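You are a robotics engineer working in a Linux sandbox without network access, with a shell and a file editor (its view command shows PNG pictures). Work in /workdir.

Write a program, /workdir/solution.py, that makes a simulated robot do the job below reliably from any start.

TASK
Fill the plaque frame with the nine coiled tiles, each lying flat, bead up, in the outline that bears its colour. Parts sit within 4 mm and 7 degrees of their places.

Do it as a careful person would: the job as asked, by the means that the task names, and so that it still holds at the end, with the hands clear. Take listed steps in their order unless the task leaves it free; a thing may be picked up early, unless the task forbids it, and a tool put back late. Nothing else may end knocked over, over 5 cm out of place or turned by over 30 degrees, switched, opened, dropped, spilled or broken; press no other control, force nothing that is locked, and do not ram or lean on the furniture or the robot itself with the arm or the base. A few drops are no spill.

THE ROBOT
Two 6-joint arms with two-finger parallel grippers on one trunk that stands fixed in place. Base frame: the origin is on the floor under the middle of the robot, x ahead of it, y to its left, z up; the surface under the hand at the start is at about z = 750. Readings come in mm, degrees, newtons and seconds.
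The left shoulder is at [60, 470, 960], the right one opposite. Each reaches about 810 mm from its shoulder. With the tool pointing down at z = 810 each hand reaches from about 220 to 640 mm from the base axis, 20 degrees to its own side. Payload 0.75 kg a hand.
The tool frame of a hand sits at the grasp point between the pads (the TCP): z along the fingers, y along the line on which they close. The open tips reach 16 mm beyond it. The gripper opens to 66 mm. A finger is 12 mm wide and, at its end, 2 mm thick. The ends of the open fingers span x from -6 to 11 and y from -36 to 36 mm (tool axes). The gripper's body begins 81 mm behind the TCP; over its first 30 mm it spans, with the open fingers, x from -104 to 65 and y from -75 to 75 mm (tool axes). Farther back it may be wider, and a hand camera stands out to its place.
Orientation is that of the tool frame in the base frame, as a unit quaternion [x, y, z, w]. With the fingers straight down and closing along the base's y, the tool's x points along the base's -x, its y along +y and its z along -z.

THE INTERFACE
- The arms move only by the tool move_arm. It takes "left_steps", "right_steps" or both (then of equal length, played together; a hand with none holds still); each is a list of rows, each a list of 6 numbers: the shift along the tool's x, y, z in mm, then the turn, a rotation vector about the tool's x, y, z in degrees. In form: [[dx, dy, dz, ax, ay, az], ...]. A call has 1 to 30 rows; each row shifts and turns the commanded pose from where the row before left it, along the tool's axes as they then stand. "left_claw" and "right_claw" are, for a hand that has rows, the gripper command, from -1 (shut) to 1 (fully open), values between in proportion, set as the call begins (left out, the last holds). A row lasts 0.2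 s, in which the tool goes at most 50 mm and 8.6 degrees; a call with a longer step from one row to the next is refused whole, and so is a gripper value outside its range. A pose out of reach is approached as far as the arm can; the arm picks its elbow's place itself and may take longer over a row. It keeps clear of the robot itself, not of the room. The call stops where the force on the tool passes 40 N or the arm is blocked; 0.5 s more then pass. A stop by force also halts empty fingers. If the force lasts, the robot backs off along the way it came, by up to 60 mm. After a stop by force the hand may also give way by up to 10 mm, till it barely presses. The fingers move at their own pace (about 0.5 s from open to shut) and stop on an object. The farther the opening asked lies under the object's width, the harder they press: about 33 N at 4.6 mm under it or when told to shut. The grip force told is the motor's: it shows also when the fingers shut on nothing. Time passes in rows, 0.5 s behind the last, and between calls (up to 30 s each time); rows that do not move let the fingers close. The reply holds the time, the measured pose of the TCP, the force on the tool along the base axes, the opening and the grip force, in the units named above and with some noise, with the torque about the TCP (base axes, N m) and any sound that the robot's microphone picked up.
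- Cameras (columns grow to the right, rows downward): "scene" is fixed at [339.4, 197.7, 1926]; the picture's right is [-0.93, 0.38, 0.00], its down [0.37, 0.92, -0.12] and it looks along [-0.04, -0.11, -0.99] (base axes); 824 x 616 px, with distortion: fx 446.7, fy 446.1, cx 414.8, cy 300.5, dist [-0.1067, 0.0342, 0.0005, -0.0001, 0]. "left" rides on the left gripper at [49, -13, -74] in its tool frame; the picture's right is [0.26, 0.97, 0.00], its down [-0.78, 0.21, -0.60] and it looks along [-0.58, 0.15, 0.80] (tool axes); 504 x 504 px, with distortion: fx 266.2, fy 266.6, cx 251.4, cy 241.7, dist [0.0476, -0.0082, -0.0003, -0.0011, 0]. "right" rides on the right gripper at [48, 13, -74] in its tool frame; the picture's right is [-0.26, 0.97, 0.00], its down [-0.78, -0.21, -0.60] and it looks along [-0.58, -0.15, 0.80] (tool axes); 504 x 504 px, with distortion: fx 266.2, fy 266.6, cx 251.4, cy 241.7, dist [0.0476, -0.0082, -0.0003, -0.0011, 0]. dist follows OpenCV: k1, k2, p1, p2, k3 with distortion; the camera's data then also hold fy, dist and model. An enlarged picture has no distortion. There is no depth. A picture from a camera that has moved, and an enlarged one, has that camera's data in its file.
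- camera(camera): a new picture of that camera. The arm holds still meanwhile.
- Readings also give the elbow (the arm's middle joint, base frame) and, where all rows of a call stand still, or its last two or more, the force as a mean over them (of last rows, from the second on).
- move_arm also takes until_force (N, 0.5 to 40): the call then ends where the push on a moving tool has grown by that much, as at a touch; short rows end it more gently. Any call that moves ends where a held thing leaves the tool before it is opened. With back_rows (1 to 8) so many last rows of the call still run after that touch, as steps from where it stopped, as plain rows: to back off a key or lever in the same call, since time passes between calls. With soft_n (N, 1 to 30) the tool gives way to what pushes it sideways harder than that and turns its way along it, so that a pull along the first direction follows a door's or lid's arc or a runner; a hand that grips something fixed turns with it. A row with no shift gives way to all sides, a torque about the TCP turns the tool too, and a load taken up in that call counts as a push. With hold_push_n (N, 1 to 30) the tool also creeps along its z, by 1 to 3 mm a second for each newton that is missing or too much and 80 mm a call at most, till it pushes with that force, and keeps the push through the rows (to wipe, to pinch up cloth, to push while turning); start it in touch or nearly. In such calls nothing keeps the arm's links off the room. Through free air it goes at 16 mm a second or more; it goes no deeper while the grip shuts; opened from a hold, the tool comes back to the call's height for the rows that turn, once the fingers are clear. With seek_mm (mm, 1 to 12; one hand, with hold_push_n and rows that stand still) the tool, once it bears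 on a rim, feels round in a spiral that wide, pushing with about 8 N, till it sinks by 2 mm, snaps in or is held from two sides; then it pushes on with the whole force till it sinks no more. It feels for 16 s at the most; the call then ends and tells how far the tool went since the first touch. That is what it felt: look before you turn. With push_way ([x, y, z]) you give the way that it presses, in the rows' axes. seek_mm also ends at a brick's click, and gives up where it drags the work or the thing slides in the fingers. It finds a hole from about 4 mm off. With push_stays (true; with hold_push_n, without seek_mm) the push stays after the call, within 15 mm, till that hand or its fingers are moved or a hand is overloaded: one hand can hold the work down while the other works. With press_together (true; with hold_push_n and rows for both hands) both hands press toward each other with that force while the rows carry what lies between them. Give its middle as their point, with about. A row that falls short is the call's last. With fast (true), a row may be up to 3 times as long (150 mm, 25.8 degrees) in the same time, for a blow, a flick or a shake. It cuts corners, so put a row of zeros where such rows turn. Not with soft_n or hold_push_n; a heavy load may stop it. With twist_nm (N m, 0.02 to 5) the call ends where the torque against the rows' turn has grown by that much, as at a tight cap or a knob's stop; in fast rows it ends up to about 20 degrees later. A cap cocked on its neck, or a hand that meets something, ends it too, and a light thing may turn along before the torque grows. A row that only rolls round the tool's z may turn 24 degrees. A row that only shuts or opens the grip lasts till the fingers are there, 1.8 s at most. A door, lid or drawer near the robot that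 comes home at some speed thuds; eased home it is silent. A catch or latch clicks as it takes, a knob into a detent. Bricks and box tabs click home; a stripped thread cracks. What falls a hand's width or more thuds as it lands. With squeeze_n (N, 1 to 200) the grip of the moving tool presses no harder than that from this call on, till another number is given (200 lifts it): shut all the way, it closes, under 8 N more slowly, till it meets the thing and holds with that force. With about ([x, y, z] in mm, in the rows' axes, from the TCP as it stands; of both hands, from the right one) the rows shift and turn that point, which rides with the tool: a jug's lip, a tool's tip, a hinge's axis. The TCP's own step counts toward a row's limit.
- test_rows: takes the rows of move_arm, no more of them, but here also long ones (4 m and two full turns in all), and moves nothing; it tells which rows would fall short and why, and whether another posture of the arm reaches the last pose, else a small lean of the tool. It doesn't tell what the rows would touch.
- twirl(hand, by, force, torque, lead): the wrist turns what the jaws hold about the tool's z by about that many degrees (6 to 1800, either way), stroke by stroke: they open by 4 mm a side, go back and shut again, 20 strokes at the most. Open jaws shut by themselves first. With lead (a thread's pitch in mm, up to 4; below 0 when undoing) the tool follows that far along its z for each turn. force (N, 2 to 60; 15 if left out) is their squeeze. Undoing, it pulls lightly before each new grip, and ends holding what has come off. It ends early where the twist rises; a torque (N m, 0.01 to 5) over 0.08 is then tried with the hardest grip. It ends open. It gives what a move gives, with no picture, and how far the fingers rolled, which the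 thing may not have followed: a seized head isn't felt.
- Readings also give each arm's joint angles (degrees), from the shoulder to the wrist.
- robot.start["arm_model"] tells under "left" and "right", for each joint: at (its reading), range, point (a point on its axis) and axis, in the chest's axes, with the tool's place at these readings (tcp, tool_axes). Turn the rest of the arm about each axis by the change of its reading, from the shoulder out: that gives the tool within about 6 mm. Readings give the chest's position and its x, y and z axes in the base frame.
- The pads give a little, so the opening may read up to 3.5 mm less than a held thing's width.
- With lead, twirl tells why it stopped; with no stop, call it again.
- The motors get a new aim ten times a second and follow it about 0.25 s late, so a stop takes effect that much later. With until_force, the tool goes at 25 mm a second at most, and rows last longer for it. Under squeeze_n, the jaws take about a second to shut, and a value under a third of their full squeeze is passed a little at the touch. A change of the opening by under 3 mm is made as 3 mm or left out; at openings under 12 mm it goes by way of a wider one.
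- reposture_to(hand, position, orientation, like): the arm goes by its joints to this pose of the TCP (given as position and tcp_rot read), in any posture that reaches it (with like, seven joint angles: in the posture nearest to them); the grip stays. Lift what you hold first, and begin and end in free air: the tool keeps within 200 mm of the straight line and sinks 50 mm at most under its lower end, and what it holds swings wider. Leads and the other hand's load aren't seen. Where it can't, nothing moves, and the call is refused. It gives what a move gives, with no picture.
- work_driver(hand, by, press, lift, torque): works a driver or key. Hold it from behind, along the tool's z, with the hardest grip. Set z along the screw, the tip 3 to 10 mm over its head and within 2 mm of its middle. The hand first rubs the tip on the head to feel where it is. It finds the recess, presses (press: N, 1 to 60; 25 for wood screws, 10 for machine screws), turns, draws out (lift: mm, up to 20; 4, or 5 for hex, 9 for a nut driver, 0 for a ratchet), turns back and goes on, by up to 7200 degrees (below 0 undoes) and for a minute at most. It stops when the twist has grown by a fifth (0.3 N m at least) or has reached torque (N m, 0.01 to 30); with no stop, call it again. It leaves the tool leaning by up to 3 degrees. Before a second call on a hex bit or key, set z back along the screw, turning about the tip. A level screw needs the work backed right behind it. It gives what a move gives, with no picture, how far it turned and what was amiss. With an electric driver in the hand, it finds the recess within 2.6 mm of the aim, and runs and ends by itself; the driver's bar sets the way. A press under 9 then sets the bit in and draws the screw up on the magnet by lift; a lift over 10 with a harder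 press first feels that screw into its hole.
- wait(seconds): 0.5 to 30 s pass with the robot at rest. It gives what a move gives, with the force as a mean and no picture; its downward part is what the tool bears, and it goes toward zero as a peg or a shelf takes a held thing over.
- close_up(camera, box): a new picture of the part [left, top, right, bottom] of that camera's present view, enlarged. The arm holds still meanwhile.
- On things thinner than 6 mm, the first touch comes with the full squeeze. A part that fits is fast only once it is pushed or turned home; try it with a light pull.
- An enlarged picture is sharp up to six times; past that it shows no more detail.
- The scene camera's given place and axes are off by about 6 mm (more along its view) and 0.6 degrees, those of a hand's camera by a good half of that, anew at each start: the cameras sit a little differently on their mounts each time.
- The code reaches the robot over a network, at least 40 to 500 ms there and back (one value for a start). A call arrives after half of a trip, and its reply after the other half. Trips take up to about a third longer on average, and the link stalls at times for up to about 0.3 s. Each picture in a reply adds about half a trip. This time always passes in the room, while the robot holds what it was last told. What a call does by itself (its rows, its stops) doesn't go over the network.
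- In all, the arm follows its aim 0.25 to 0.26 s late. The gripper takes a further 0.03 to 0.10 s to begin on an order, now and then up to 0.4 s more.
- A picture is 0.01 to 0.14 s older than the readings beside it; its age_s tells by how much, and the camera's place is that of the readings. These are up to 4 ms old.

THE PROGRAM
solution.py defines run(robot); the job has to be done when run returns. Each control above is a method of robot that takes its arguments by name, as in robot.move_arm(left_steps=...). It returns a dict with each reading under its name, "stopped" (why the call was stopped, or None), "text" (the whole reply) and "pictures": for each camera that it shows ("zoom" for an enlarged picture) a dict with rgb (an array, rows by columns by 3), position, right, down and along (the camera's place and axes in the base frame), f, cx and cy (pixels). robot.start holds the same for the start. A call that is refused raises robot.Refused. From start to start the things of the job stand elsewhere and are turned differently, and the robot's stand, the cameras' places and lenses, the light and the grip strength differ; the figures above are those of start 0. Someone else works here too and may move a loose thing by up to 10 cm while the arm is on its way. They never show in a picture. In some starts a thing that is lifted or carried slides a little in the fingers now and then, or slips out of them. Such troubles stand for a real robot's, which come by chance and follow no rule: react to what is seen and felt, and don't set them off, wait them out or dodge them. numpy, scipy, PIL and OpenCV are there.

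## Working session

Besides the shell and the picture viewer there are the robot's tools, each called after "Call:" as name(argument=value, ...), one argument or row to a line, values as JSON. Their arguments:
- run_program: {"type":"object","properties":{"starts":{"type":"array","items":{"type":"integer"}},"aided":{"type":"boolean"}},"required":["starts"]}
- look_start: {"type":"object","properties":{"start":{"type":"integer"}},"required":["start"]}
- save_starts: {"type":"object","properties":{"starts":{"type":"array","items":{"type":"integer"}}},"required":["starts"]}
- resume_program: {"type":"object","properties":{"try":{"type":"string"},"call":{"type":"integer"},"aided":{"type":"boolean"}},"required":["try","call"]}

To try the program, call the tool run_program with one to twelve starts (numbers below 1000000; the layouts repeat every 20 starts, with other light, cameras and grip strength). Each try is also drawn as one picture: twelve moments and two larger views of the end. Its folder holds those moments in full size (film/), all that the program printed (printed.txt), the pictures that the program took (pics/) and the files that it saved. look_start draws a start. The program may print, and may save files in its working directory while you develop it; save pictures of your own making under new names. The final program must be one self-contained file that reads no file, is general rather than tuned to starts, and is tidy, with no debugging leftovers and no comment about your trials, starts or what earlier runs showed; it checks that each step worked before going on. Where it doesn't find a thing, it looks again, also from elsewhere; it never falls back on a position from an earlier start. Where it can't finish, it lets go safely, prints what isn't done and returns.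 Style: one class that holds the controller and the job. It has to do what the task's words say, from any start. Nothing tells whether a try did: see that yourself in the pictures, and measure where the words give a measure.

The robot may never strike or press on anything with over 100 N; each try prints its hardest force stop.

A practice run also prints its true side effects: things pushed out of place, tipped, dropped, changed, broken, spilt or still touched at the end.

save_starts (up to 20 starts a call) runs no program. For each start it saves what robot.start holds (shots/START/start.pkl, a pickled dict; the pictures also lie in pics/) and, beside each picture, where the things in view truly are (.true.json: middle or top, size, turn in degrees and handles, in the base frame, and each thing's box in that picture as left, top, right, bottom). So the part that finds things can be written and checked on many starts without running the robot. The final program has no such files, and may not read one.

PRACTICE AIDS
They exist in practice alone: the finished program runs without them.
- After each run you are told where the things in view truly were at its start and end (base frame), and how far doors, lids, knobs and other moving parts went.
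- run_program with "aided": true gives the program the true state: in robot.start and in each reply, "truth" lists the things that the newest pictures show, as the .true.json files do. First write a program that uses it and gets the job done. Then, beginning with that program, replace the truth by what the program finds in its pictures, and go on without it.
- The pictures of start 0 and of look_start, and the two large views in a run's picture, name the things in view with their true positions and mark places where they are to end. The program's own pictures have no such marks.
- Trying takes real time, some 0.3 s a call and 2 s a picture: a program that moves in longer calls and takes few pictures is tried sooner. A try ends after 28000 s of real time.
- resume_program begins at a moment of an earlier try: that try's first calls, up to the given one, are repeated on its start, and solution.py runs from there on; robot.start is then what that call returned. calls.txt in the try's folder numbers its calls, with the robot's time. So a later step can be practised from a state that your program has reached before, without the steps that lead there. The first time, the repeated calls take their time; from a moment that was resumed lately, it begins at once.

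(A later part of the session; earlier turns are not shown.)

```bash
cd /workdir; mkdir -p v; python3 -c "
import pickle,numpy as np,cv2,json
for g in range(5):
    ims=[]
    for s in range(g*4,g*4+4):
        p=pickle.load(open(f'shots/{s}/start.pkl','rb'))['pictures']['scene']
        im=p['rgb'][:,:,::-1].copy(); cv2.putText(im,str(s),(10,30),0,1,(0,0,255),2)
        im=cv2.resize(im,(824,616))
        ims.append(im)
    cv2.imwrite(f'v/sc{g}.png',np.vstack([np.hstack(ims[:2]),np.hstack(ims[2:])]))
for s in range(20):
    st=pickle.load(open(f'shots/{s}/start.pkl','rb'))
    p=st['pictures']['scene']
    print(s,p['rgb'].shape,p['position'],p['along'],p['f'],st['left_position'],st['right_position'],st['chest position'], st['arm_model']['left']['point'][0])
    t=json.load(open(f'shots/{s}/pics/000_scene.true.json'))
    for th in t['things']:
        if th['name'] in('plaque frame','tile board','coiled tile'): print('   ',th['name'],th['centre'],th['size'],th['yaw'],th['tilt'],th['foot_top_z'])
"
```

```text
0 (616, 824, 3) [ 339.4  197.7 1926. ] [-0.0441 -0.1087 -0.9931] 446.7 [286.8, 34.2, 1046.3] [402.7, -433.8, 1085.0] [-0.1, 0.1, 959.9] [60.0, 470.0, -48.0]
    plaque frame [351.0, 87.0, 758.0] [211.0, 163.0, 16.0] -93.0 0 [750.0, 766.0]
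    coiled tile [384.0, 549.0, 771.0] [68.0, 56.0, 25.0] -123.0 12 [750.0, 792.0]
    coiled tile [249.0, -325.0, 770.0] [80.0, 52.0, 25.0] 18.0 0 [758.0, 783.0]
    coiled tile [384.0, 263.0, 770.0] [68.0, 52.0, 25.0] 76.0 0 [758.0, 783.0]
    coiled tile [424.0, -155.0, 770.0] [68.0, 58.0, 25.0] -164.0 11 [750.0, 790.0]
    coiled tile [250.0, 484.0, 770.0] [75.0, 59.0, 25.0] 160.0 0 [758.0, 783.0]
    coiled tile [435.0, -292.0, 768.0] [68.0, 62.0, 25.0] -141.0 10 [748.0, 788.0]
    coiled tile [220.0, 258.0, 770.0] [72.0, 51.0, 25.0] -153.0 0 [758.0, 783.0]
    coiled tile [278.0, -207.0, 770.0] [75.0, 51.0, 25.0] -138.0 0 [758.0, 783.0]
    coiled tile [377.0, 384.0, 770.0] [69.0, 54.0, 25.0] 91.0 0 [758.0, 783.0]
    tile board [325.0, -208.0, 754.0] [320.0, 190.0, 8.0] -90.0 0 [750.0, 758.0]
1 (616, 824, 3) [  15.8  348.6 1848. ] [ 0.3057 -0.2955 -0.9051] 667.2 [382.5, 631.3, 951.2] [394.1, -336.8, 988.3] [-0.1, 0.0, 960.1] [60.0, 470.0, -48.0]
    plaque frame [435.0, 90.0, 758.0] [211.0, 163.0, 16.0] -90.0 0 [750.0, 766.0]
    coiled tile [495.0, 527.0, 770.0] [68.0, 56.0, 25.0] -79.0 0 [758.0, 783.0]
    coiled tile [355.0, -361.0, 770.0] [80.0, 52.0, 25.0] 129.0 0 [758.0, 783.0]
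    coiled tile [471.0, 276.0, 770.0] [68.0, 52.0, 25.0] -102.0 0 [758.0, 783.0]
    coiled tile [461.0, -88.0, 770.0] [68.0, 58.0, 25.0] 167.0 0 [758.0, 783.0]
    coiled tile [373.0, 417.0, 770.0] [75.0, 59.0, 25.0] 55.0 0 [758.0, 783.0]
    coiled tile [351.0, -243.0, 770.0] [68.0, 62.0, 25.0] -88.0 0 [758.0, 783.0]
    coiled tile [334.0, 298.0, 770.0] [72.0, 51.0, 25.0] 110.0 0 [758.0, 783.0]
    coiled tile [489.0, -234.0, 770.0] [75.0, 51.0, 25.0] -7.0 0 [758.0, 783.0]
    coiled tile [500.0, 447.0, 770.0] [69.0, 54.0, 25.0] -178.0 0 [758.0, 783.0]
    tile board [417.0, -203.0, 754.0] [320.0, 190.0, 8.0] -86.0 0 [750.0, 758.0]
    tile board [426.0, 382.0, 754.0] [320.0, 190.0, 8.0] -92.0 0 [750.0, 758.0]
2 (616, 824, 3) [ 597.1  107.1 2223.5] [-2.810e-01 -7.000e-04 -9.597e-01] 755.0 [350.2, 32.7, 1004.9] [427.5, -306.8, 1050.7] [0.1, -0.1, 960.0] [60.0, 470.0, -48.0]
    plaque frame [329.0, 164.0, 758.0] [211.0, 163.0, 16.0] -83.0 0 [750.0, 766.0]
    coiled tile [379.0, 595.0, 770.0] [68.0, 56.0, 25.0] -157.0 0 [758.0, 783.0]
    coiled tile [247.0, -276.0, 770.0] [80.0, 52.0, 25.0] 83.0 0 [758.0, 783.0]
    coiled tile [372.0, 345.0, 770.0] [68.0, 52.0, 25.0] 35.0 0 [758.0, 783.0]
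    coiled tile [385.0, -324.0, 769.0] [68.0, 58.0, 25.0] 5.0 16 [748.0, 789.0]
    coiled tile [246.0, 527.0, 770.0] [75.0, 59.0, 25.0] -68.0 0 [758.0, 783.0]
    coiled tile [347.0, -209.0, 770.0] [68.0, 62.0, 25.0] -33.0 0 [758.0, 783.0]
    coiled tile [255.0, 330.0, 770.0] [72.0, 51.0, 25.0] 2.0 0 [758.0, 783.0]
    coiled tile [253.0, -83.0, 770.0] [75.0, 51.0, 25.0] 37.0 0 [758.0, 783.0]
    coiled tile [362.0, 452.0, 770.0] [69.0, 54.0, 25.0] 92.0 0 [758.0, 783.0]
    tile board [341.0, -158.0, 754.0] [320.0, 190.0, 8.0] -89.0 0 [750.0, 758.0]
3 (616, 824, 3) [ 472.7  436.1 1868.6] [-0.2006 -0.2818 -0.9383] 468.1 [398.2, 122.6, 960.4] [369.7, -266.1, 1001.7] [0.1, -0.2, 960.0] [60.0, 470.0, -48.0]
    plaque frame [360.0, 174.0, 758.0] [211.0, 163.0, 16.0] -91.0 0 [750.0, 766.0]
    coiled tile [382.0, 625.0, 770.0] [68.0, 56.0, 25.0] -99.0 0 [758.0, 783.0]
    coiled tile [230.0, -265.0, 770.0] [80.0, 52.0, 25.0] 100.0 0 [758.0, 783.0]
    coiled tile [373.0, 376.0, 770.0] [68.0, 52.0, 25.0] -100.0 0 [758.0, 783.0]
    coiled tile [425.0, -90.0, 769.0] [68.0, 58.0, 25.0] 50.0 9 [750.0, 788.0]
    coiled tile [286.0, 601.0, 770.0] [75.0, 59.0, 25.0] 93.0 0 [758.0, 783.0]
    coiled tile [361.0, -242.0, 770.0] [68.0, 62.0, 25.0] -123.0 0 [758.0, 783.0]
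    coiled tile [235.0, 497.0, 770.0] [72.0, 51.0, 25.0] 172.0 0 [758.0, 783.0]
    coiled tile [235.0, -28.0, 770.0] [75.0, 51.0, 25.0] 160.0 0 [758.0, 783.0]
    coiled tile [375.0, 473.0, 770.0] [69.0, 54.0, 25.0] 94.0 0 [758.0, 783.0]
    tile board [319.0, -112.0, 754.0] [320.0, 190.0, 8.0] -88.0 0 [750.0, 758.0]
4 (616, 824, 3) [ 558.6  226.1 2237.7] [-0.2383 -0.0581 -0.9694] 755.0 [323.2, 142.4, 1027.6] [372.5, -187.7, 999.7] [0.0, -0.0, 959.9] [60.0, 470.0, -48.0]
    plaque frame [330.0, 193.0, 758.0] [211.0, 163.0, 16.0] -86.0 0 [750.0, 766.0]
    coiled tile [328.0, 658.0, 770.0] [68.0, 56.0, 25.0] 102.0 0 [758.0, 783.0]
    coiled tile [291.0, -238.0, 770.0] [80.0, 52.0, 25.0] 92.0 0 [758.0, 783.0]
    coiled tile [362.0, 407.0, 770.0] [68.0, 52.0, 25.0] -99.0 0 [758.0, 783.0]
    coiled tile [394.0, -60.0, 770.0] [68.0, 58.0, 25.0] -64.0 0 [758.0, 783.0]
    coiled tile [242.0, 521.0, 770.0] [75.0, 59.0, 25.0] -84.0 0 [758.0, 783.0]
    coiled tile [403.0, -264.0, 770.0] [68.0, 62.0, 25.0] 177.0 0 [758.0, 783.0]
    coiled tile [224.0, 406.0, 770.0] [72.0, 51.0, 25.0] -76.0 0 [758.0, 783.0]
    coiled tile [269.0, 17.0, 770.0] [75.0, 51.0, 25.0] -149.0 0 [758.0, 783.0]
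    coiled tile [394.0, 543.0, 770.0] [69.0, 54.0, 25.0] 150.0 0 [758.0, 783.0]
    tile board [329.0, -109.0, 754.0] [320.0, 190.0, 8.0] -93.0 0 [750.0, 758.0]
5 (616, 824, 3) [ 674.6   64.3 1871.7] [-0.3149  0.0212 -0.9489] 640.2 [283.9, 49.6, 1046.4] [390.7, -300.6, 1071.0] [-0.2, -0.0, 960.1] [60.0, 470.0, -48.0]
    plaque frame [423.0, 145.0, 758.0] [211.0, 163.0, 16.0] -103.0 0 [750.0, 766.0]
    coiled tile [490.0, 561.0, 770.0] [68.0, 56.0, 25.0] 10.0 0 [758.0, 783.0]
    coiled tile [345.0, -247.0, 770.0] [80.0, 52.0, 25.0] 129.0 0 [758.0, 783.0]
    coiled tile [487.0, 350.0, 770.0] [68.0, 52.0, 25.0] -177.0 0 [758.0, 783.0]
    coiled tile [482.0, -46.0, 770.0] [68.0, 58.0, 25.0] 39.0 0 [758.0, 783.0]
    coiled tile [353.0, 602.0, 770.0] [75.0, 59.0, 25.0] 168.0 0 [758.0, 783.0]
    coiled tile [500.0, -308.0, 770.0] [68.0, 62.0, 25.0] -120.0 0 [758.0, 783.0]
    coiled tile [358.0, 341.0, 770.0] [72.0, 51.0, 25.0] 79.0 0 [758.0, 783.0]
    coiled tile [376.0, -132.0, 770.0] [75.0, 51.0, 25.0] -121.0 0 [758.0, 783.0]
    coiled tile [390.0, 476.0, 770.0] [69.0, 54.0, 25.0] 130.0 0 [758.0, 783.0]
    tile board [438.0, -160.0, 754.0] [320.0, 190.0, 8.0] -89.0 0 [750.0, 758.0]
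6 (616, 824, 3) [ 439.4  -65.9 2254.4] [-0.0756  0.0946 -0.9926] 755.0 [343.6, 78.4, 1041.0] [309.0, -171.1, 1068.7] [-0.1, -0.0, 959.9] [60.0, 470.0, -48.1]
    plaque frame [404.0, 165.0, 758.0] [211.0, 163.0, 16.0] -85.0 0 [750.0, 766.0]
    coiled tile [431.0, 650.0, 770.0] [68.0, 56.0, 25.0] -86.0 14 [750.0, 791.0]
    coiled tile [339.0, -258.0, 770.0] [80.0, 52.0, 25.0] 96.0 0 [758.0, 783.0]
    coiled tile [531.0, 618.0, 769.0] [68.0, 52.0, 25.0] -165.0 10 [750.0, 788.0]
    coiled tile [488.0, -76.0, 770.0] [68.0, 58.0, 25.0] 20.0 0 [758.0, 783.0]
    coiled tile [355.0, 553.0, 770.0] [75.0, 59.0, 25.0] 0.0 0 [758.0, 783.0]
    coiled tile [481.0, -263.0, 770.0] [68.0, 62.0, 25.0] -71.0 0 [758.0, 783.0]
    coiled tile [413.0, 358.0, 770.0] [72.0, 51.0, 25.0] 58.0 0 [758.0, 783.0]
    coiled tile [361.0, -77.0, 770.0] [75.0, 51.0, 25.0] 53.0 0 [758.0, 783.0]
    coiled tile [484.0, 459.0, 770.0] [69.0, 54.0, 25.0] -162.0 0 [758.0, 783.0]
    tile board [427.0, -130.0, 754.0] [320.0, 190.0, 8.0] -90.0 0 [750.0, 758.0]
7 (616, 824, 3) [ 570.3  219.1 1828.8] [-0.2822 -0.213  -0.9354] 577.6 [285.8, -30.2, 959.1] [311.8, -453.4, 1086.1] [0.0, 0.2, 960.1] [60.0, 470.0, -48.1]
    plaque frame [325.0, 35.0, 758.0] [211.0, 163.0, 16.0] -94.0 0 [750.0, 766.0]
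    coiled tile [402.0, 455.0, 770.0] [68.0, 56.0, 25.0] -123.0 0 [758.0, 783.0]
    coiled tile [266.0, -319.0, 770.0] [80.0, 52.0, 25.0] -150.0 0 [758.0, 783.0]
    coiled tile [373.0, 208.0, 770.0] [68.0, 52.0, 25.0] -12.0 0 [758.0, 783.0]
    coiled tile [421.0, -244.0, 769.0] [68.0, 58.0, 25.0] -121.0 10 [750.0, 789.0]
    coiled tile [254.0, 454.0, 770.0] [75.0, 59.0, 25.0] 13.0 0 [758.0, 783.0]
    coiled tile [366.0, -422.0, 770.0] [68.0, 62.0, 25.0] -26.0 0 [758.0, 783.0]
    coiled tile [260.0, 238.0, 770.0] [72.0, 51.0, 25.0] -136.0 0 [758.0, 783.0]
    coiled tile [245.0, -213.0, 770.0] [75.0, 51.0, 25.0] -110.0 0 [758.0, 783.0]
    coiled tile [397.0, 341.0, 770.0] [69.0, 54.0, 25.0] -1.0 0 [758.0, 783.0]
    tile board [317.0, -292.0, 754.0] [320.0, 190.0, 8.0] -90.0 0 [750.0, 758.0]
8 (616, 824, 3) [ 668.3  175.1 1815.4] [-0.3641 -0.0327 -0.9308] 661.0 [345.1, 73.9, 1026.0] [356.8, -217.5, 1067.0] [-0.1, -0.0, 960.1] [60.0, 470.0, -48.0]
    plaque frame [383.0, 128.0, 758.0] [211.0, 163.0, 16.0] -90.0 0 [750.0, 766.0]
    coiled tile [462.0, 545.0, 770.0] [68.0, 56.0, 25.0] 11.0 0 [758.0, 783.0]
    coiled tile [383.0, -227.0, 770.0] [80.0, 52.0, 25.0] -84.0 0 [758.0, 783.0]
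    coiled tile [457.0, 312.0, 770.0] [68.0, 52.0, 25.0] 63.0 0 [758.0, 783.0]
    coiled tile [421.0, -80.0, 770.0] [68.0, 58.0, 25.0] 96.0 0 [758.0, 783.0]
    coiled tile [358.0, 589.0, 770.0] [75.0, 59.0, 25.0] 29.0 0 [758.0, 783.0]
    coiled tile [470.0, -175.0, 770.0] [68.0, 62.0, 25.0] -153.0 0 [758.0, 783.0]
    coiled tile [321.0, 303.0, 770.0] [72.0, 51.0, 25.0] 40.0 0 [758.0, 783.0]
    coiled tile [283.0, -58.0, 770.0] [75.0, 51.0, 25.0] 167.0 0 [758.0, 783.0]
    coiled tile [447.0, 464.0, 770.0] [69.0, 54.0, 25.0] -161.0 0 [758.0, 783.0]
    tile board [375.0, -158.0, 754.0] [320.0, 190.0, 8.0] -90.0 0 [750.0, 758.0]
9 (616, 824, 3) [ 661.7  470.  1824.4] [-0.2048 -0.2708 -0.9406] 522.7 [328.1, 128.9, 991.6] [270.2, -102.1, 1076.8] [0.0, 0.1, 960.1] [60.0, 470.0, -48.0]
    plaque frame [458.0, 203.0, 758.0] [211.0, 163.0, 16.0] -93.0 0 [750.0, 766.0]
    coiled tile [529.0, 648.0, 770.0] [68.0, 56.0, 25.0] 52.0 0 [758.0, 783.0]
    coiled tile [384.0, -164.0, 770.0] [80.0, 52.0, 25.0] -52.0 0 [758.0, 783.0]
    coiled tile [506.0, 399.0, 770.0] [68.0, 52.0, 25.0] 34.0 0 [758.0, 783.0]
    coiled tile [559.0, -16.0, 770.0] [68.0, 58.0, 25.0] 24.0 0 [758.0, 783.0]
    coiled tile [379.0, 571.0, 770.0] [75.0, 59.0, 25.0] 102.0 0 [758.0, 783.0]
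    coiled tile [568.0, -177.0, 769.0] [68.0, 62.0, 25.0] -121.0 10 [748.0, 789.0]
    coiled tile [394.0, 451.0, 770.0] [72.0, 51.0, 25.0] -162.0 0 [758.0, 783.0]
    coiled tile [432.0, 5.0, 770.0] [75.0, 51.0, 25.0] -96.0 0 [758.0, 783.0]
    coiled tile [531.0, 500.0, 770.0] [69.0, 54.0, 25.0] 100.0 0 [758.0, 783.0]
    tile board [463.0, -130.0, 754.0] [320.0, 190.0, 8.0] -91.0 0 [750.0, 758.0]
10 (616, 824, 3) [ 608.   245.1 2223.7] [-0.2854 -0.049  -0.9572] 755.0 [269.8, 104.0, 1069.5] [381.1, -167.8, 961.3] [-0.1, 0.0, 960.0] [60.0, 470.0, -48.0]
    plaque frame [335.0, 190.0, 758.0] [211.0, 163.0, 16.0] -90.0 0 [750.0, 766.0]
    coiled tile [256.0, 554.0, 770.0] [68.0, 56.0, 25.0] -48.0 0 [758.0, 783.0]
    coiled tile [251.0, -210.0, 770.0] [80.0, 52.0, 25.0] -48.0 0 [758.0, 783.0]
    coiled tile [376.0, 362.0, 770.0] [68.0, 52.0, 25.0] 66.0 0 [758.0, 783.0]
    coiled tile [432.0, 27.0, 768.0] [68.0, 58.0, 25.0] -62.0 11 [748.0, 789.0]
    coiled tile [263.0, 642.0, 770.0] [75.0, 59.0, 25.0] 2.0 0 [758.0, 783.0]
    coiled tile [417.0, -148.0, 770.0] [68.0, 62.0, 25.0] -112.0 0 [758.0, 783.0]
    coiled tile [246.0, 425.0, 770.0] [72.0, 51.0, 25.0] 97.0 0 [758.0, 783.0]
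    coiled tile [278.0, -34.0, 770.0] [75.0, 51.0, 25.0] -110.0 0 [758.0, 783.0]
    coiled tile [406.0, 495.0, 770.0] [69.0, 54.0, 25.0] -159.0 0 [758.0, 783.0]
    tile board [325.0, -108.0, 754.0] [320.0, 190.0, 8.0] -90.0 0 [750.0, 758.0]
11 (616, 824, 3) [ 603.7  365.8 1860.5] [-0.2895 -0.2085 -0.9342] 516.9 [337.7, 102.0, 996.3] [314.3, -161.1, 1036.0] [-0.0, 0.1, 960.2] [60.0, 470.0, -48.0]
    plaque frame [345.0, 170.0, 758.0] [211.0, 163.0, 16.0] -91.0 0 [750.0, 766.0]
    coiled tile [465.0, 647.0, 770.0] [68.0, 56.0, 25.0] -67.0 11 [750.0, 791.0]
    coiled tile [270.0, -237.0, 770.0] [80.0, 52.0, 25.0] 38.0 0 [758.0, 783.0]
    coiled tile [423.0, 382.0, 770.0] [68.0, 52.0, 25.0] -102.0 0 [758.0, 783.0]
    coiled tile [411.0, -107.0, 770.0] [68.0, 58.0, 25.0] 75.0 0 [758.0, 783.0]
    coiled tile [353.0, 601.0, 770.0] [75.0, 59.0, 25.0] 8.0 0 [758.0, 783.0]
    coiled tile [412.0, -205.0, 770.0] [68.0, 62.0, 25.0] -129.0 0 [758.0, 783.0]
    coiled tile [293.0, 457.0, 770.0] [72.0, 51.0, 25.0] -121.0 0 [758.0, 783.0]
    coiled tile [293.0, -97.0, 770.0] [75.0, 51.0, 25.0] -11.0 0 [758.0, 783.0]
    coiled tile [428.0, 480.0, 770.0] [69.0, 54.0, 25.0] 92.0 0 [758.0, 783.0]
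    tile board [364.0, -143.0, 754.0] [320.0, 190.0, 8.0] -90.0 0 [750.0, 758.0]
12 (616, 824, 3) [ 401.2   85.6 1904.4] [-0.1471 -0.0194 -0.9889] 636.4 [281.6, 62.8, 1072.9] [418.3, -362.0, 1053.9] [0.0, -0.1, 959.9] [60.0, 470.0, -48.0]
    plaque frame [368.0, 137.0, 758.0] [211.0, 163.0, 16.0] -85.0 0 [750.0, 766.0]
    coiled tile [455.0, 570.0, 770.0] [68.0, 56.0, 25.0] 53.0 0 [758.0, 783.0]
    coiled tile [265.0, -289.0, 768.0] [80.0, 52.0, 25.0] 73.0 20 [743.0, 792.0]
    coiled tile [460.0, 310.0, 770.0] [68.0, 52.0, 25.0] 37.0 0 [758.0, 783.0]
    coiled tile [457.0, -80.0, 770.0] [68.0, 58.0, 25.0] 132.0 0 [758.0, 783.0]
    coiled tile [314.0, 520.0, 770.0] [75.0, 59.0, 25.0] 170.0 0 [758.0, 783.0]
    coiled tile [423.0, -303.0, 770.0] [68.0, 62.0, 25.0] -131.0 0 [758.0, 783.0]
    coiled tile [283.0, 390.0, 770.0] [72.0, 51.0, 25.0] -147.0 0 [758.0, 783.0]
    coiled tile [359.0, -183.0, 770.0] [75.0, 51.0, 25.0] -28.0 0 [758.0, 783.0]
    coiled tile [436.0, 406.0, 770.0] [69.0, 54.0, 25.0] 15.0 0 [758.0, 783.0]
    tile board [367.0, -156.0, 754.0] [320.0, 190.0, 8.0] -89.0 0 [750.0, 758.0]
13 (616, 824, 3) [ -22.5  112.1 2226.7] [ 0.172   0.0078 -0.9851] 755.0 [336.7, 104.6, 1017.8] [380.9, -167.8, 987.6] [-0.1, 0.1, 960.0] [60.0, 470.0, -48.0]
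    plaque frame [312.0, 181.0, 758.0] [211.0, 163.0, 16.0] -90.0 0 [750.0, 766.0]
    coiled tile [271.0, 637.0, 770.0] [68.0, 56.0, 25.0] 11.0 0 [758.0, 783.0]
    coiled tile [239.0, -164.0, 770.0] [80.0, 52.0, 25.0] 94.0 0 [758.0, 783.0]
    coiled tile [424.0, 361.0, 770.0] [68.0, 52.0, 25.0] -58.0 0 [758.0, 783.0]
    coiled tile [376.0, 0.0, 770.0] [68.0, 58.0, 25.0] -135.0 0 [758.0, 783.0]
    coiled tile [287.0, 543.0, 770.0] [75.0, 59.0, 25.0] -103.0 0 [758.0, 783.0]
    coiled tile [366.0, -245.0, 770.0] [68.0, 62.0, 25.0] 94.0 0 [758.0, 783.0]
    coiled tile [316.0, 392.0, 770.0] [72.0, 51.0, 25.0] 3.0 0 [758.0, 783.0]
    coiled tile [266.0, 0.0, 770.0] [75.0, 51.0, 25.0] -27.0 0 [758.0, 783.0]
    coiled tile [390.0, 508.0, 770.0] [69.0, 54.0, 25.0] -90.0 0 [758.0, 783.0]
    tile board [307.0, -129.0, 754.0] [320.0, 190.0, 8.0] -89.0 0 [750.0, 758.0]
14 (616, 824, 3) [ 350.1   77.5 1919.1] [-0.1154 -0.0424 -0.9924] 637.1 [287.4, 25.6, 1040.1] [345.6, -233.5, 1026.5] [-0.0, -0.2, 960.1] [60.0, 470.0, -48.0]
    plaque frame [324.0, 136.0, 758.0] [211.0, 163.0, 16.0] -84.0 0 [750.0, 766.0]
    coiled tile [382.0, 577.0, 770.0] [68.0, 56.0, 25.0] 13.0 0 [758.0, 783.0]
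    coiled tile [276.0, -301.0, 770.0] [80.0, 52.0, 25.0] -122.0 0 [758.0, 783.0]
    coiled tile [397.0, 306.0, 770.0] [68.0, 52.0, 25.0] -166.0 0 [758.0, 783.0]
    coiled tile [407.0, -59.0, 770.0] [68.0, 58.0, 25.0] -4.0 0 [758.0, 783.0]
    coiled tile [262.0, 548.0, 770.0] [75.0, 59.0, 25.0] 41.0 0 [758.0, 783.0]
    coiled tile [407.0, -320.0, 770.0] [68.0, 62.0, 25.0] -116.0 0 [758.0, 783.0]
    coiled tile [248.0, 413.0, 770.0] [72.0, 51.0, 25.0] 48.0 0 [758.0, 783.0]
    coiled tile [245.0, -127.0, 770.0] [75.0, 51.0, 25.0] -135.0 0 [758.0, 783.0]
    coiled tile [378.0, 424.0, 770.0] [69.0, 54.0, 25.0] 142.0 0 [758.0, 783.0]
    tile board [326.0, -172.0, 754.0] [320.0, 190.0, 8.0] -87.0 0 [750.0, 758.0]
15 (616, 824, 3) [ 449.2  199.5 1884.6] [-0.1969 -0.1575 -0.9677] 548.2 [351.9, 0.6, 959.3] [414.5, -409.6, 990.9] [-0.0, 0.1, 960.0] [60.0, 470.0, -48.0]
    plaque frame [314.0, 84.0, 758.0] [211.0, 163.0, 16.0] -89.0 0 [750.0, 766.0]
    coiled tile [359.0, 551.0, 770.0] [68.0, 56.0, 25.0] -64.0 11 [750.0, 791.0]
    coiled tile [299.0, -381.0, 770.0] [80.0, 52.0, 25.0] 170.0 0 [758.0, 783.0]
    coiled tile [401.0, 253.0, 770.0] [68.0, 52.0, 25.0] 19.0 0 [758.0, 783.0]
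    coiled tile [414.0, -197.0, 770.0] [68.0, 58.0, 25.0] -67.0 0 [758.0, 783.0]
    coiled tile [247.0, 501.0, 770.0] [75.0, 59.0, 25.0] -1.0 0 [758.0, 783.0]
    coiled tile [304.0, -275.0, 770.0] [68.0, 62.0, 25.0] -76.0 0 [758.0, 783.0]
    coiled tile [263.0, 293.0, 770.0] [72.0, 51.0, 25.0] 132.0 0 [758.0, 783.0]
    coiled tile [397.0, -344.0, 770.0] [75.0, 51.0, 25.0] -71.0 0 [758.0, 783.0]
    coiled tile [371.0, 411.0, 770.0] [69.0, 54.0, 25.0] 75.0 0 [758.0, 783.0]
    tile board [336.0, -221.0, 754.0] [320.0, 190.0, 8.0] -90.0 0 [750.0, 758.0]
16 (616, 824, 3) [ 459.5  469.3 1882. ] [-0.1661 -0.2404 -0.9564] 481.6 [365.1, 202.2, 987.0] [337.8, -100.9, 1037.1] [-0.1, 0.1, 960.0] [60.0, 470.0, -48.0]
    plaque frame [354.0, 234.0, 758.0] [211.0, 163.0, 16.0] -85.0 0 [750.0, 766.0]
    coiled tile [376.0, 710.0, 768.0] [68.0, 56.0, 25.0] 121.0 13 [746.0, 790.0]
    coiled tile [303.0, -104.0, 770.0] [80.0, 52.0, 25.0] 11.0 0 [758.0, 783.0]
    coiled tile [395.0, 424.0, 770.0] [68.0, 52.0, 25.0] -14.0 0 [758.0, 783.0]
    coiled tile [415.0, -15.0, 770.0] [68.0, 58.0, 25.0] -36.0 0 [758.0, 783.0]
    coiled tile [277.0, 658.0, 770.0] [75.0, 59.0, 25.0] -87.0 0 [758.0, 783.0]
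    coiled tile [385.0, -188.0, 770.0] [68.0, 62.0, 25.0] -98.0 0 [758.0, 783.0]
    coiled tile [250.0, 486.0, 770.0] [72.0, 51.0, 25.0] -1.0 0 [758.0, 783.0]
    coiled tile [226.0, 0.0, 770.0] [75.0, 51.0, 25.0] 167.0 14 [747.0, 793.0]
    coiled tile [414.0, 521.0, 770.0] [69.0, 54.0, 25.0] 24.0 0 [758.0, 783.0]
    tile board [327.0, -62.0, 754.0] [320.0, 190.0, 8.0] -87.0 0 [750.0, 758.0]
17 (616, 824, 3) [ 406.3   14.7 2268.9] [-0.1077  0.0098 -0.9941] 729.8 [350.7, 25.9, 959.5] [406.3, -313.0, 1079.9] [0.1, -0.0, 959.9] [60.0, 470.0, -48.0]
    plaque frame [325.0, 164.0, 758.0] [211.0, 163.0, 16.0] -93.0 0 [750.0, 766.0]
    coiled tile [241.0, 485.0, 770.0] [68.0, 56.0, 25.0] -6.0 0 [758.0, 783.0]
    coiled tile [229.0, -316.0, 770.0] [80.0, 52.0, 25.0] -95.0 15 [750.0, 790.0]
    coiled tile [371.0, 334.0, 770.0] [68.0, 52.0, 25.0] 62.0 0 [758.0, 783.0]
    coiled tile [386.0, -22.0, 770.0] [68.0, 58.0, 25.0] -72.0 0 [758.0, 783.0]
    coiled tile [265.0, 606.0, 770.0] [75.0, 59.0, 25.0] 33.0 0 [758.0, 783.0]
    coiled tile [325.0, -312.0, 770.0] [68.0, 62.0, 25.0] -91.0 0 [758.0, 783.0]
    coiled tile [244.0, 398.0, 770.0] [72.0, 51.0, 25.0] 79.0 0 [758.0, 783.0]
    coiled tile [259.0, -154.0, 770.0] [75.0, 51.0, 25.0] -169.0 0 [758.0, 783.0]
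    coiled tile [380.0, 458.0, 770.0] [69.0, 54.0, 25.0] 95.0 0 [758.0, 783.0]
    tile board [318.0, -159.0, 754.0] [320.0, 190.0, 8.0] -86.0 0 [750.0, 758.0]
18 (616, 824, 3) [ 125.8    6.8 1935.9] [ 0.1591 -0.0192 -0.9871] 513.7 [408.7, 564.0, 976.6] [270.6, -406.1, 1019.2] [0.1, -0.0, 960.0] [60.0, 470.0, -48.1]
    plaque frame [378.0, 33.0, 758.0] [211.0, 163.0, 16.0] -86.0 0 [750.0, 766.0]
    coiled tile [461.0, 505.0, 772.0] [68.0, 56.0, 25.0] 179.0 17 [750.0, 793.0]
    coiled tile [361.0, -400.0, 770.0] [80.0, 52.0, 25.0] 73.0 0 [758.0, 783.0]
    coiled tile [438.0, 242.0, 770.0] [68.0, 52.0, 25.0] -179.0 0 [758.0, 783.0]
    coiled tile [339.0, -146.0, 770.0] [68.0, 58.0, 25.0] 9.0 0 [758.0, 783.0]
    coiled tile [311.0, 485.0, 770.0] [75.0, 59.0, 25.0] 117.0 0 [758.0, 783.0]
    coiled tile [455.0, -424.0, 770.0] [68.0, 62.0, 25.0] -15.0 0 [758.0, 783.0]
    coiled tile [296.0, 258.0, 770.0] [72.0, 51.0, 25.0] -131.0 0 [758.0, 783.0]
    coiled tile [285.0, -257.0, 769.0] [75.0, 51.0, 25.0] 162.0 13 [748.0, 791.0]
    coiled tile [416.0, 346.0, 770.0] [69.0, 54.0, 25.0] 93.0 0 [758.0, 783.0]
    tile board [384.0, -292.0, 754.0] [320.0, 190.0, 8.0] -93.0 0 [750.0, 758.0]
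    tile board [364.0, 353.0, 754.0] [320.0, 190.0, 8.0] -91.0 0 [750.0, 758.0]
19 (616, 824, 3) [ 700.5  260.  1865.3] [-0.3162 -0.0575 -0.9469] 644.0 [376.7, 178.5, 983.5] [331.3, -119.3, 997.0] [-0.0, -0.1, 960.2] [60.0, 470.0, -48.0]
    plaque frame [477.0, 255.0, 758.0] [211.0, 163.0, 16.0] -88.0 0 [750.0, 766.0]
    coiled tile [541.0, 687.0, 770.0] [68.0, 56.0, 25.0] 78.0 0 [758.0, 783.0]
    coiled tile [412.0, -106.0, 770.0] [80.0, 52.0, 25.0] -68.0 0 [758.0, 783.0]
    coiled tile [506.0, 439.0, 770.0] [68.0, 52.0, 25.0] -101.0 0 [758.0, 783.0]
    coiled tile [489.0, 52.0, 770.0] [68.0, 58.0, 25.0] -52.0 0 [758.0, 783.0]
    coiled tile [422.0, 682.0, 770.0] [75.0, 59.0, 25.0] -69.0 0 [758.0, 783.0]
    coiled tile [509.0, -188.0, 770.0] [68.0, 62.0, 25.0] -177.0 0 [758.0, 783.0]
    coiled tile [389.0, 457.0, 770.0] [72.0, 51.0, 25.0] -94.0 0 [758.0, 783.0]
    coiled tile [370.0, 44.0, 769.0] [75.0, 51.0, 25.0] 100.0 16 [749.0, 790.0]
    coiled tile [550.0, 533.0, 770.0] [69.0, 54.0, 25.0] 35.0 0 [758.0, 783.0]
    tile board [473.0, -75.0, 754.0] [320.0, 190.0, 8.0] -89.0 0 [750.0, 758.0]
    tile board [459.0, 544.0, 754.0] [320.0, 190.0, 8.0] -91.0 0 [750.0, 758.0]
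```

View /workdir/v/sc0.png

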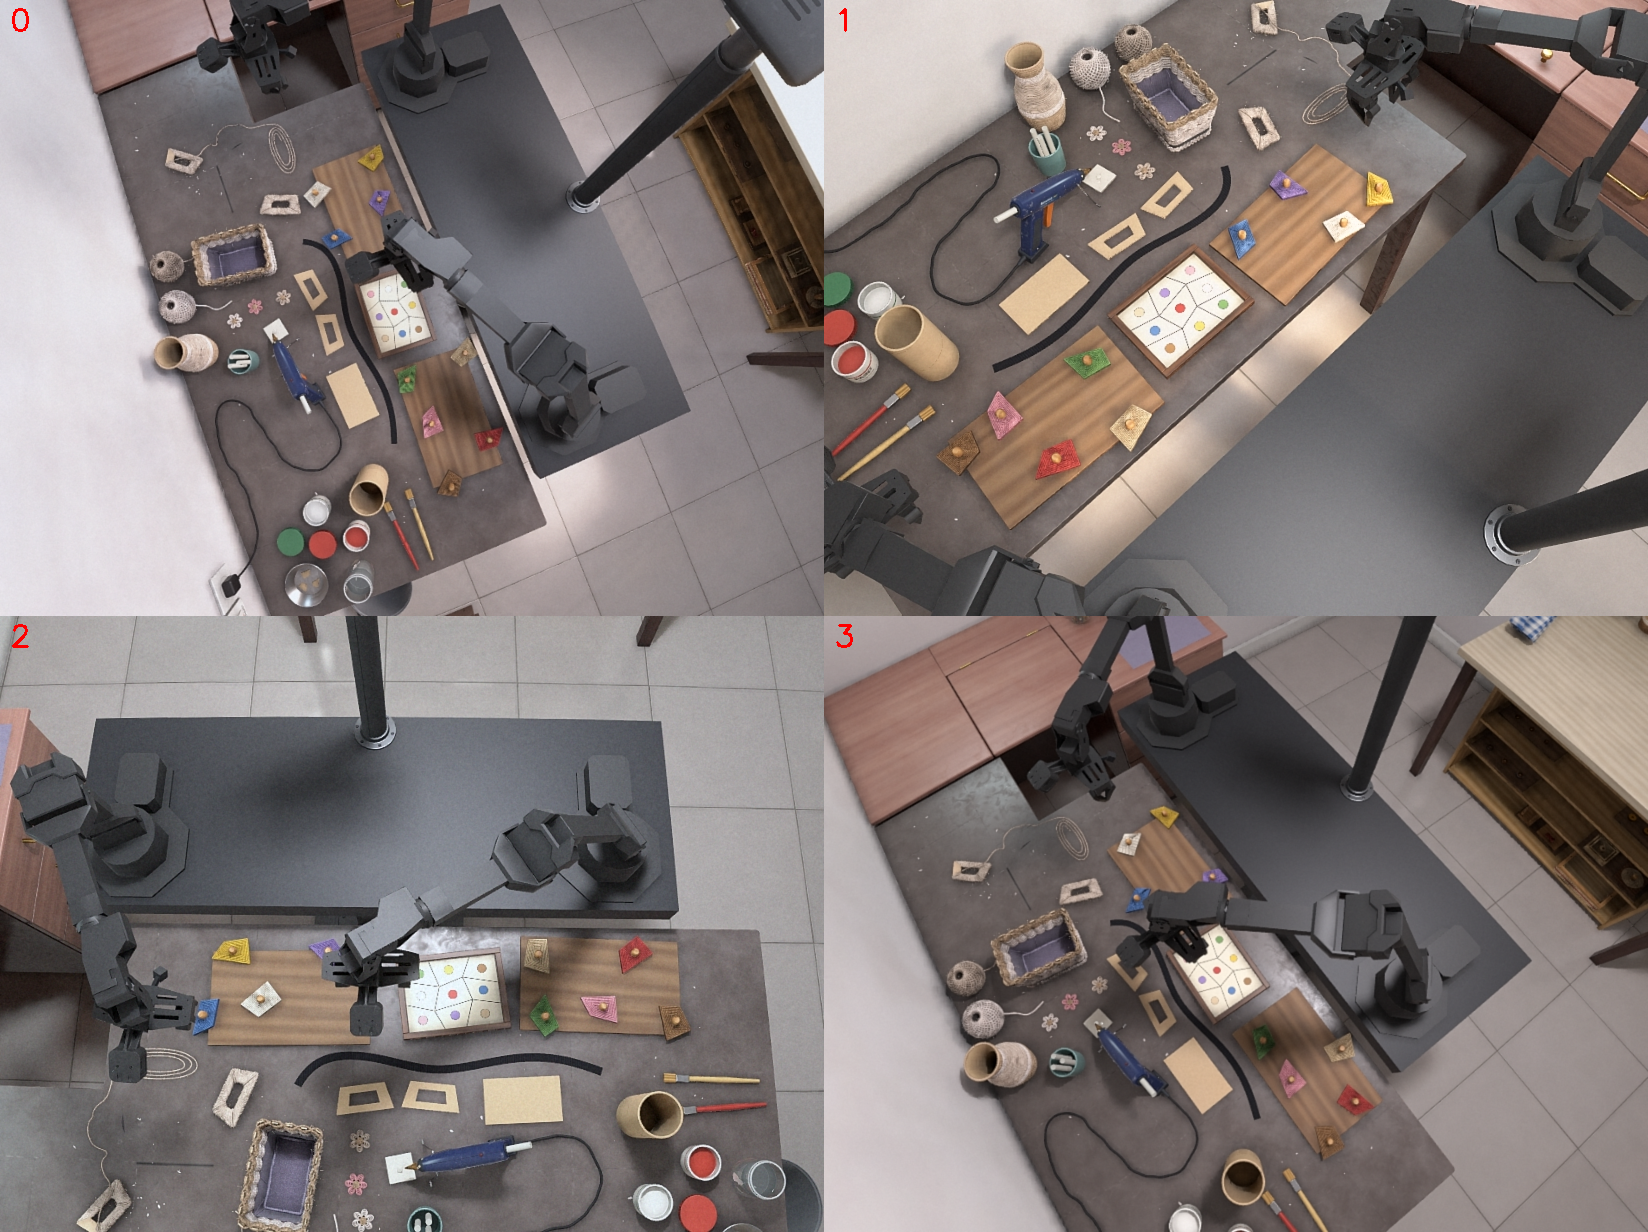

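View /workdir/v/sc1.png

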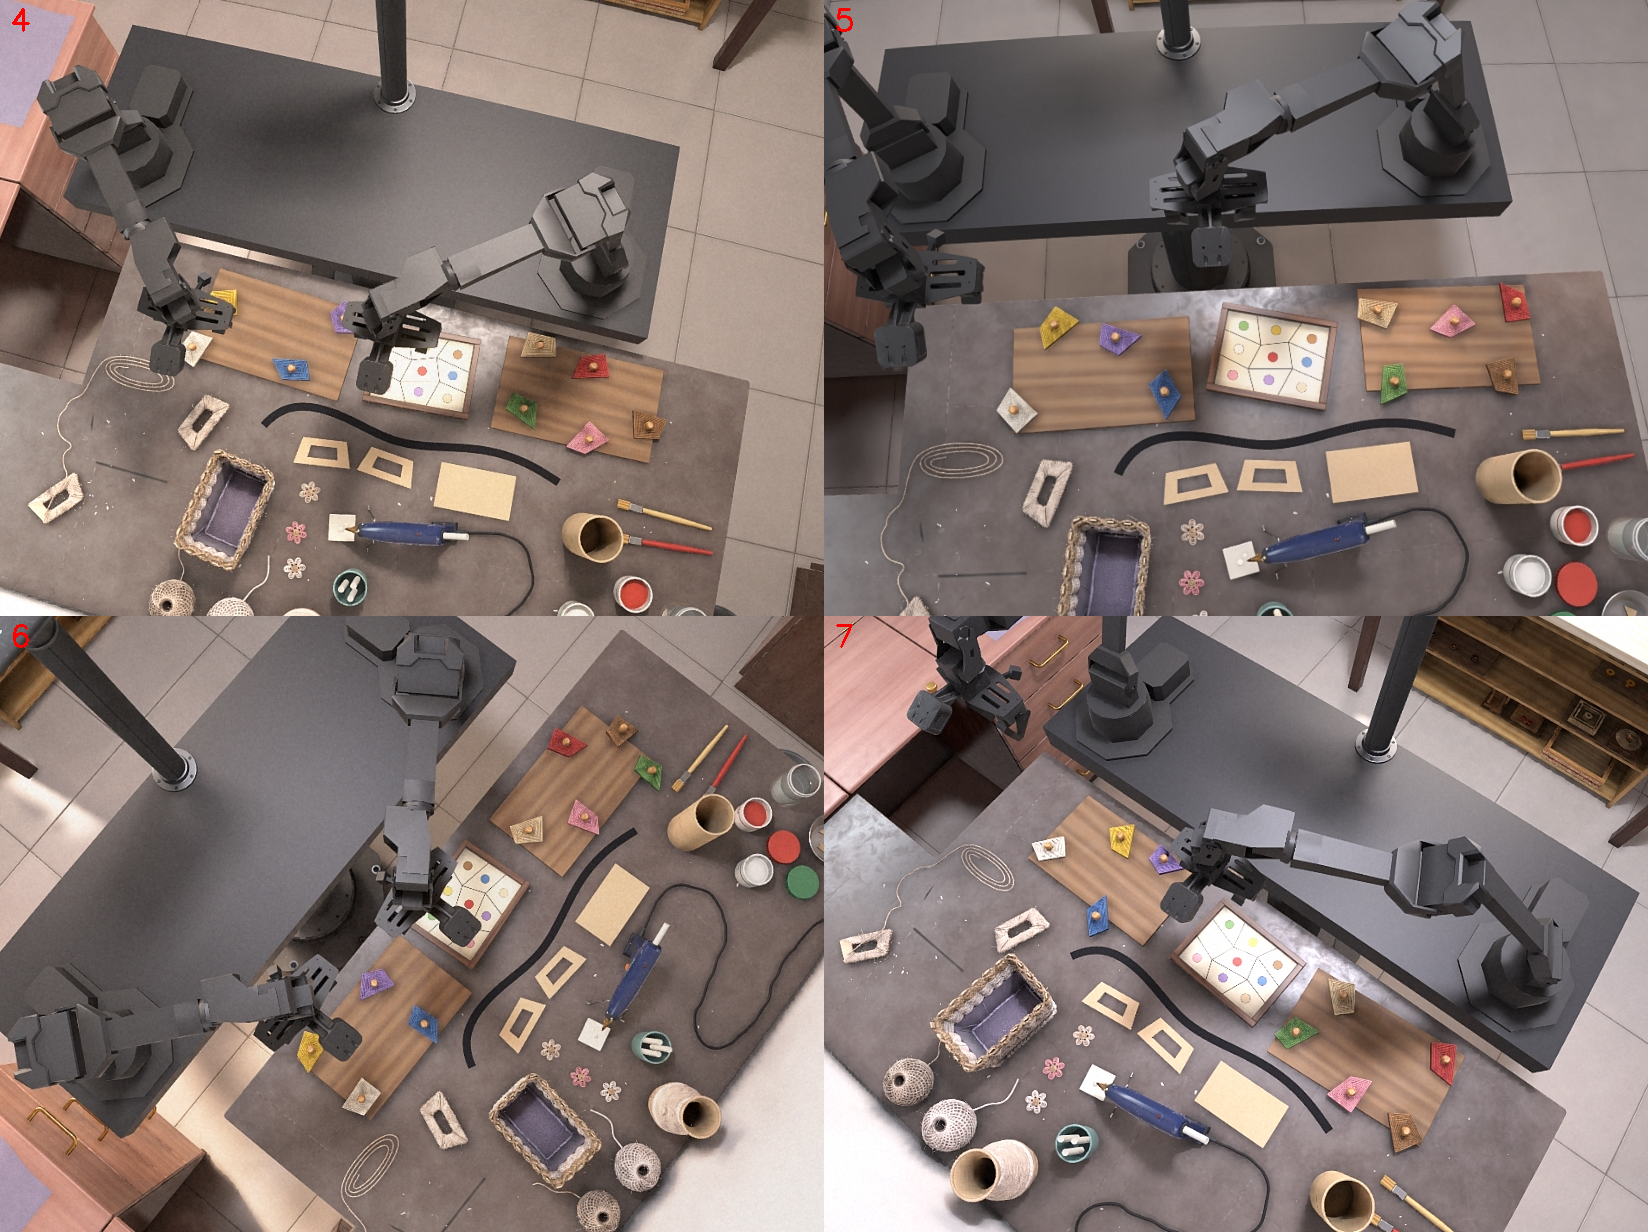

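```bash
cd /workdir; ls . v
```

```text
.:
pics
shots
start0
v

v:
sc0.png
sc1.png
sc2.png
sc3.png
sc4.png
```

```bash
cd /workdir; cat > solution.py <<'EOF'
import numpy as np, pickle, cv2
from scipy.spatial.transform import Rotation as Rot
LOG=[]
def project(p,P):
    d=np.atleast_2d(P)-p['position']
    x=d@p['right']/(d@p['along']); y=d@p['down']/(d@p['along'])
    r2=x*x+y*y; k=p.get('dist',np.zeros(5)); s=1+k[0]*r2+k[1]*r2*r2
    return np.stack([x*s*p['f']+p['cx'],y*s*p['f']+p['cy']],1)
def run(robot):
    st=robot.start; S={'last':st}
    def log(tag,r):
        LOG.append((tag,r)); S['last']=r if 'left_position' in r else S['last']; return r
    def pose(h): return np.array(S['last'][h+'_position']),Rot.from_quat(S['last'][h+'_tcp_rot'])
    cmd={h:pose(h) for h in('left','right')}
    def down(yaw): return Rot.from_euler('z',yaw,degrees=True)*Rot.from_quat([0,1,0,0])
    def rows(p0,r0,p1,r1,step=40,ang=8):
        n=int(max(1,np.ceil(np.linalg.norm(p1-p0)/step),np.ceil(np.degrees((r0.inv()*r1).magnitude())/ang)))
        rv=(r0.inv()*r1).as_rotvec()/n; out=[]; r=r0
        for i in range(n):
            out.append([*r.inv().apply((p1-p0)/n),*np.degrees(rv)]); r=r*Rot.from_rotvec(rv)
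        return [[float(v) for v in o] for o in out]
    def go(h,p,r,**kw):
        p=np.array(p,float)
        rs=rows(*cmd[h],p,r)
        res=log('move',robot.move_arm(**{h+'_steps':rs},**kw)); cmd[h]=(p,r)
        pm,rm=pose(h)
        print(h,'cmd',p.round(1),'err',(pm-p).round(1),np.degrees((rm*r.inv()).as_rotvec()).round(2),'F',res[h+'_contact_force'],res['stopped'],res['clock'],list(res.get('pictures',{})))
        return res
    T=[t for t in st['truth']]
    print(type(st['truth']), T[:2])
    pl=np.array([435,90,758.])
    sc=st['pictures']['scene']
    def zoom(P,half):
        c=project(sc,P)[0]
        r=log('zoom',robot.close_up(camera='scene',box=[int(c[0]-half*4/3),int(c[1]-half),int(c[0]+half*4/3),int(c[1]+half)]))
        z=r['pictures']['zoom']; print({k:(v if k!='rgb' else v.shape) for k,v in z.items()}); return r
    r=zoom(pl,75); print(r['text']); print(list(r))
    zoom([430,380,760],120); zoom([420,-220,760],120)
    print(robot.test_rows(right_steps=rows(*cmd['right'],np.array([435,90,800.]),down(0))))
    r=go('left',[420,300,950],down(0)); print(r['text'])
    go('left',[420,120,900],down(0))
    log('cam',robot.camera(camera='left'))
    r=log('zoom',robot.close_up(camera='left',box=[100,0,400,300])); z=r['pictures']['zoom']; print({k:(v if k!='rgb' else v.shape) for k,v in z.items()})
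    go('left',[435,90,830],down(0))
    log('cam',robot.camera(camera='left'))
    for d in [(0,0,0),(0,0,0),(1,0,0),(1,0,0),(1,0,0),(1,0,0),(1,0,0),(-1,0,0),(-1,0,0),(-1,0,0),(-1,0,0),(-1,0,0),(0,2,0),(0,2,0),(0,2,0),(0,2,0),(0,-2,0),(0,-2,0),(0,-2,0),(0,-2,0),(0,0,2),(0,0,2),(0,0,2),(0,0,2),(0,0,2),(0,0,-2),(0,0,-2),(0,0,-2),(0,0,-2),(0,0,-2)]:
        go('left',cmd['left'][0]+d,down(0))
    go('left',[373,417,900],down(0))
    go('left',[373,417,830],down(0))
    log('cam',robot.camera(camera='left'))
    go('left',[373,417,800],down(0))
    log('cam',robot.camera(camera='left'))
    log('zoom',robot.close_up(camera='left',box=[130,30,370,270]))
    go('left',[373,417,900],down(0))
    pickle.dump(LOG,open('log.pkl','wb'))
EOF
```

```text
(no output)
```

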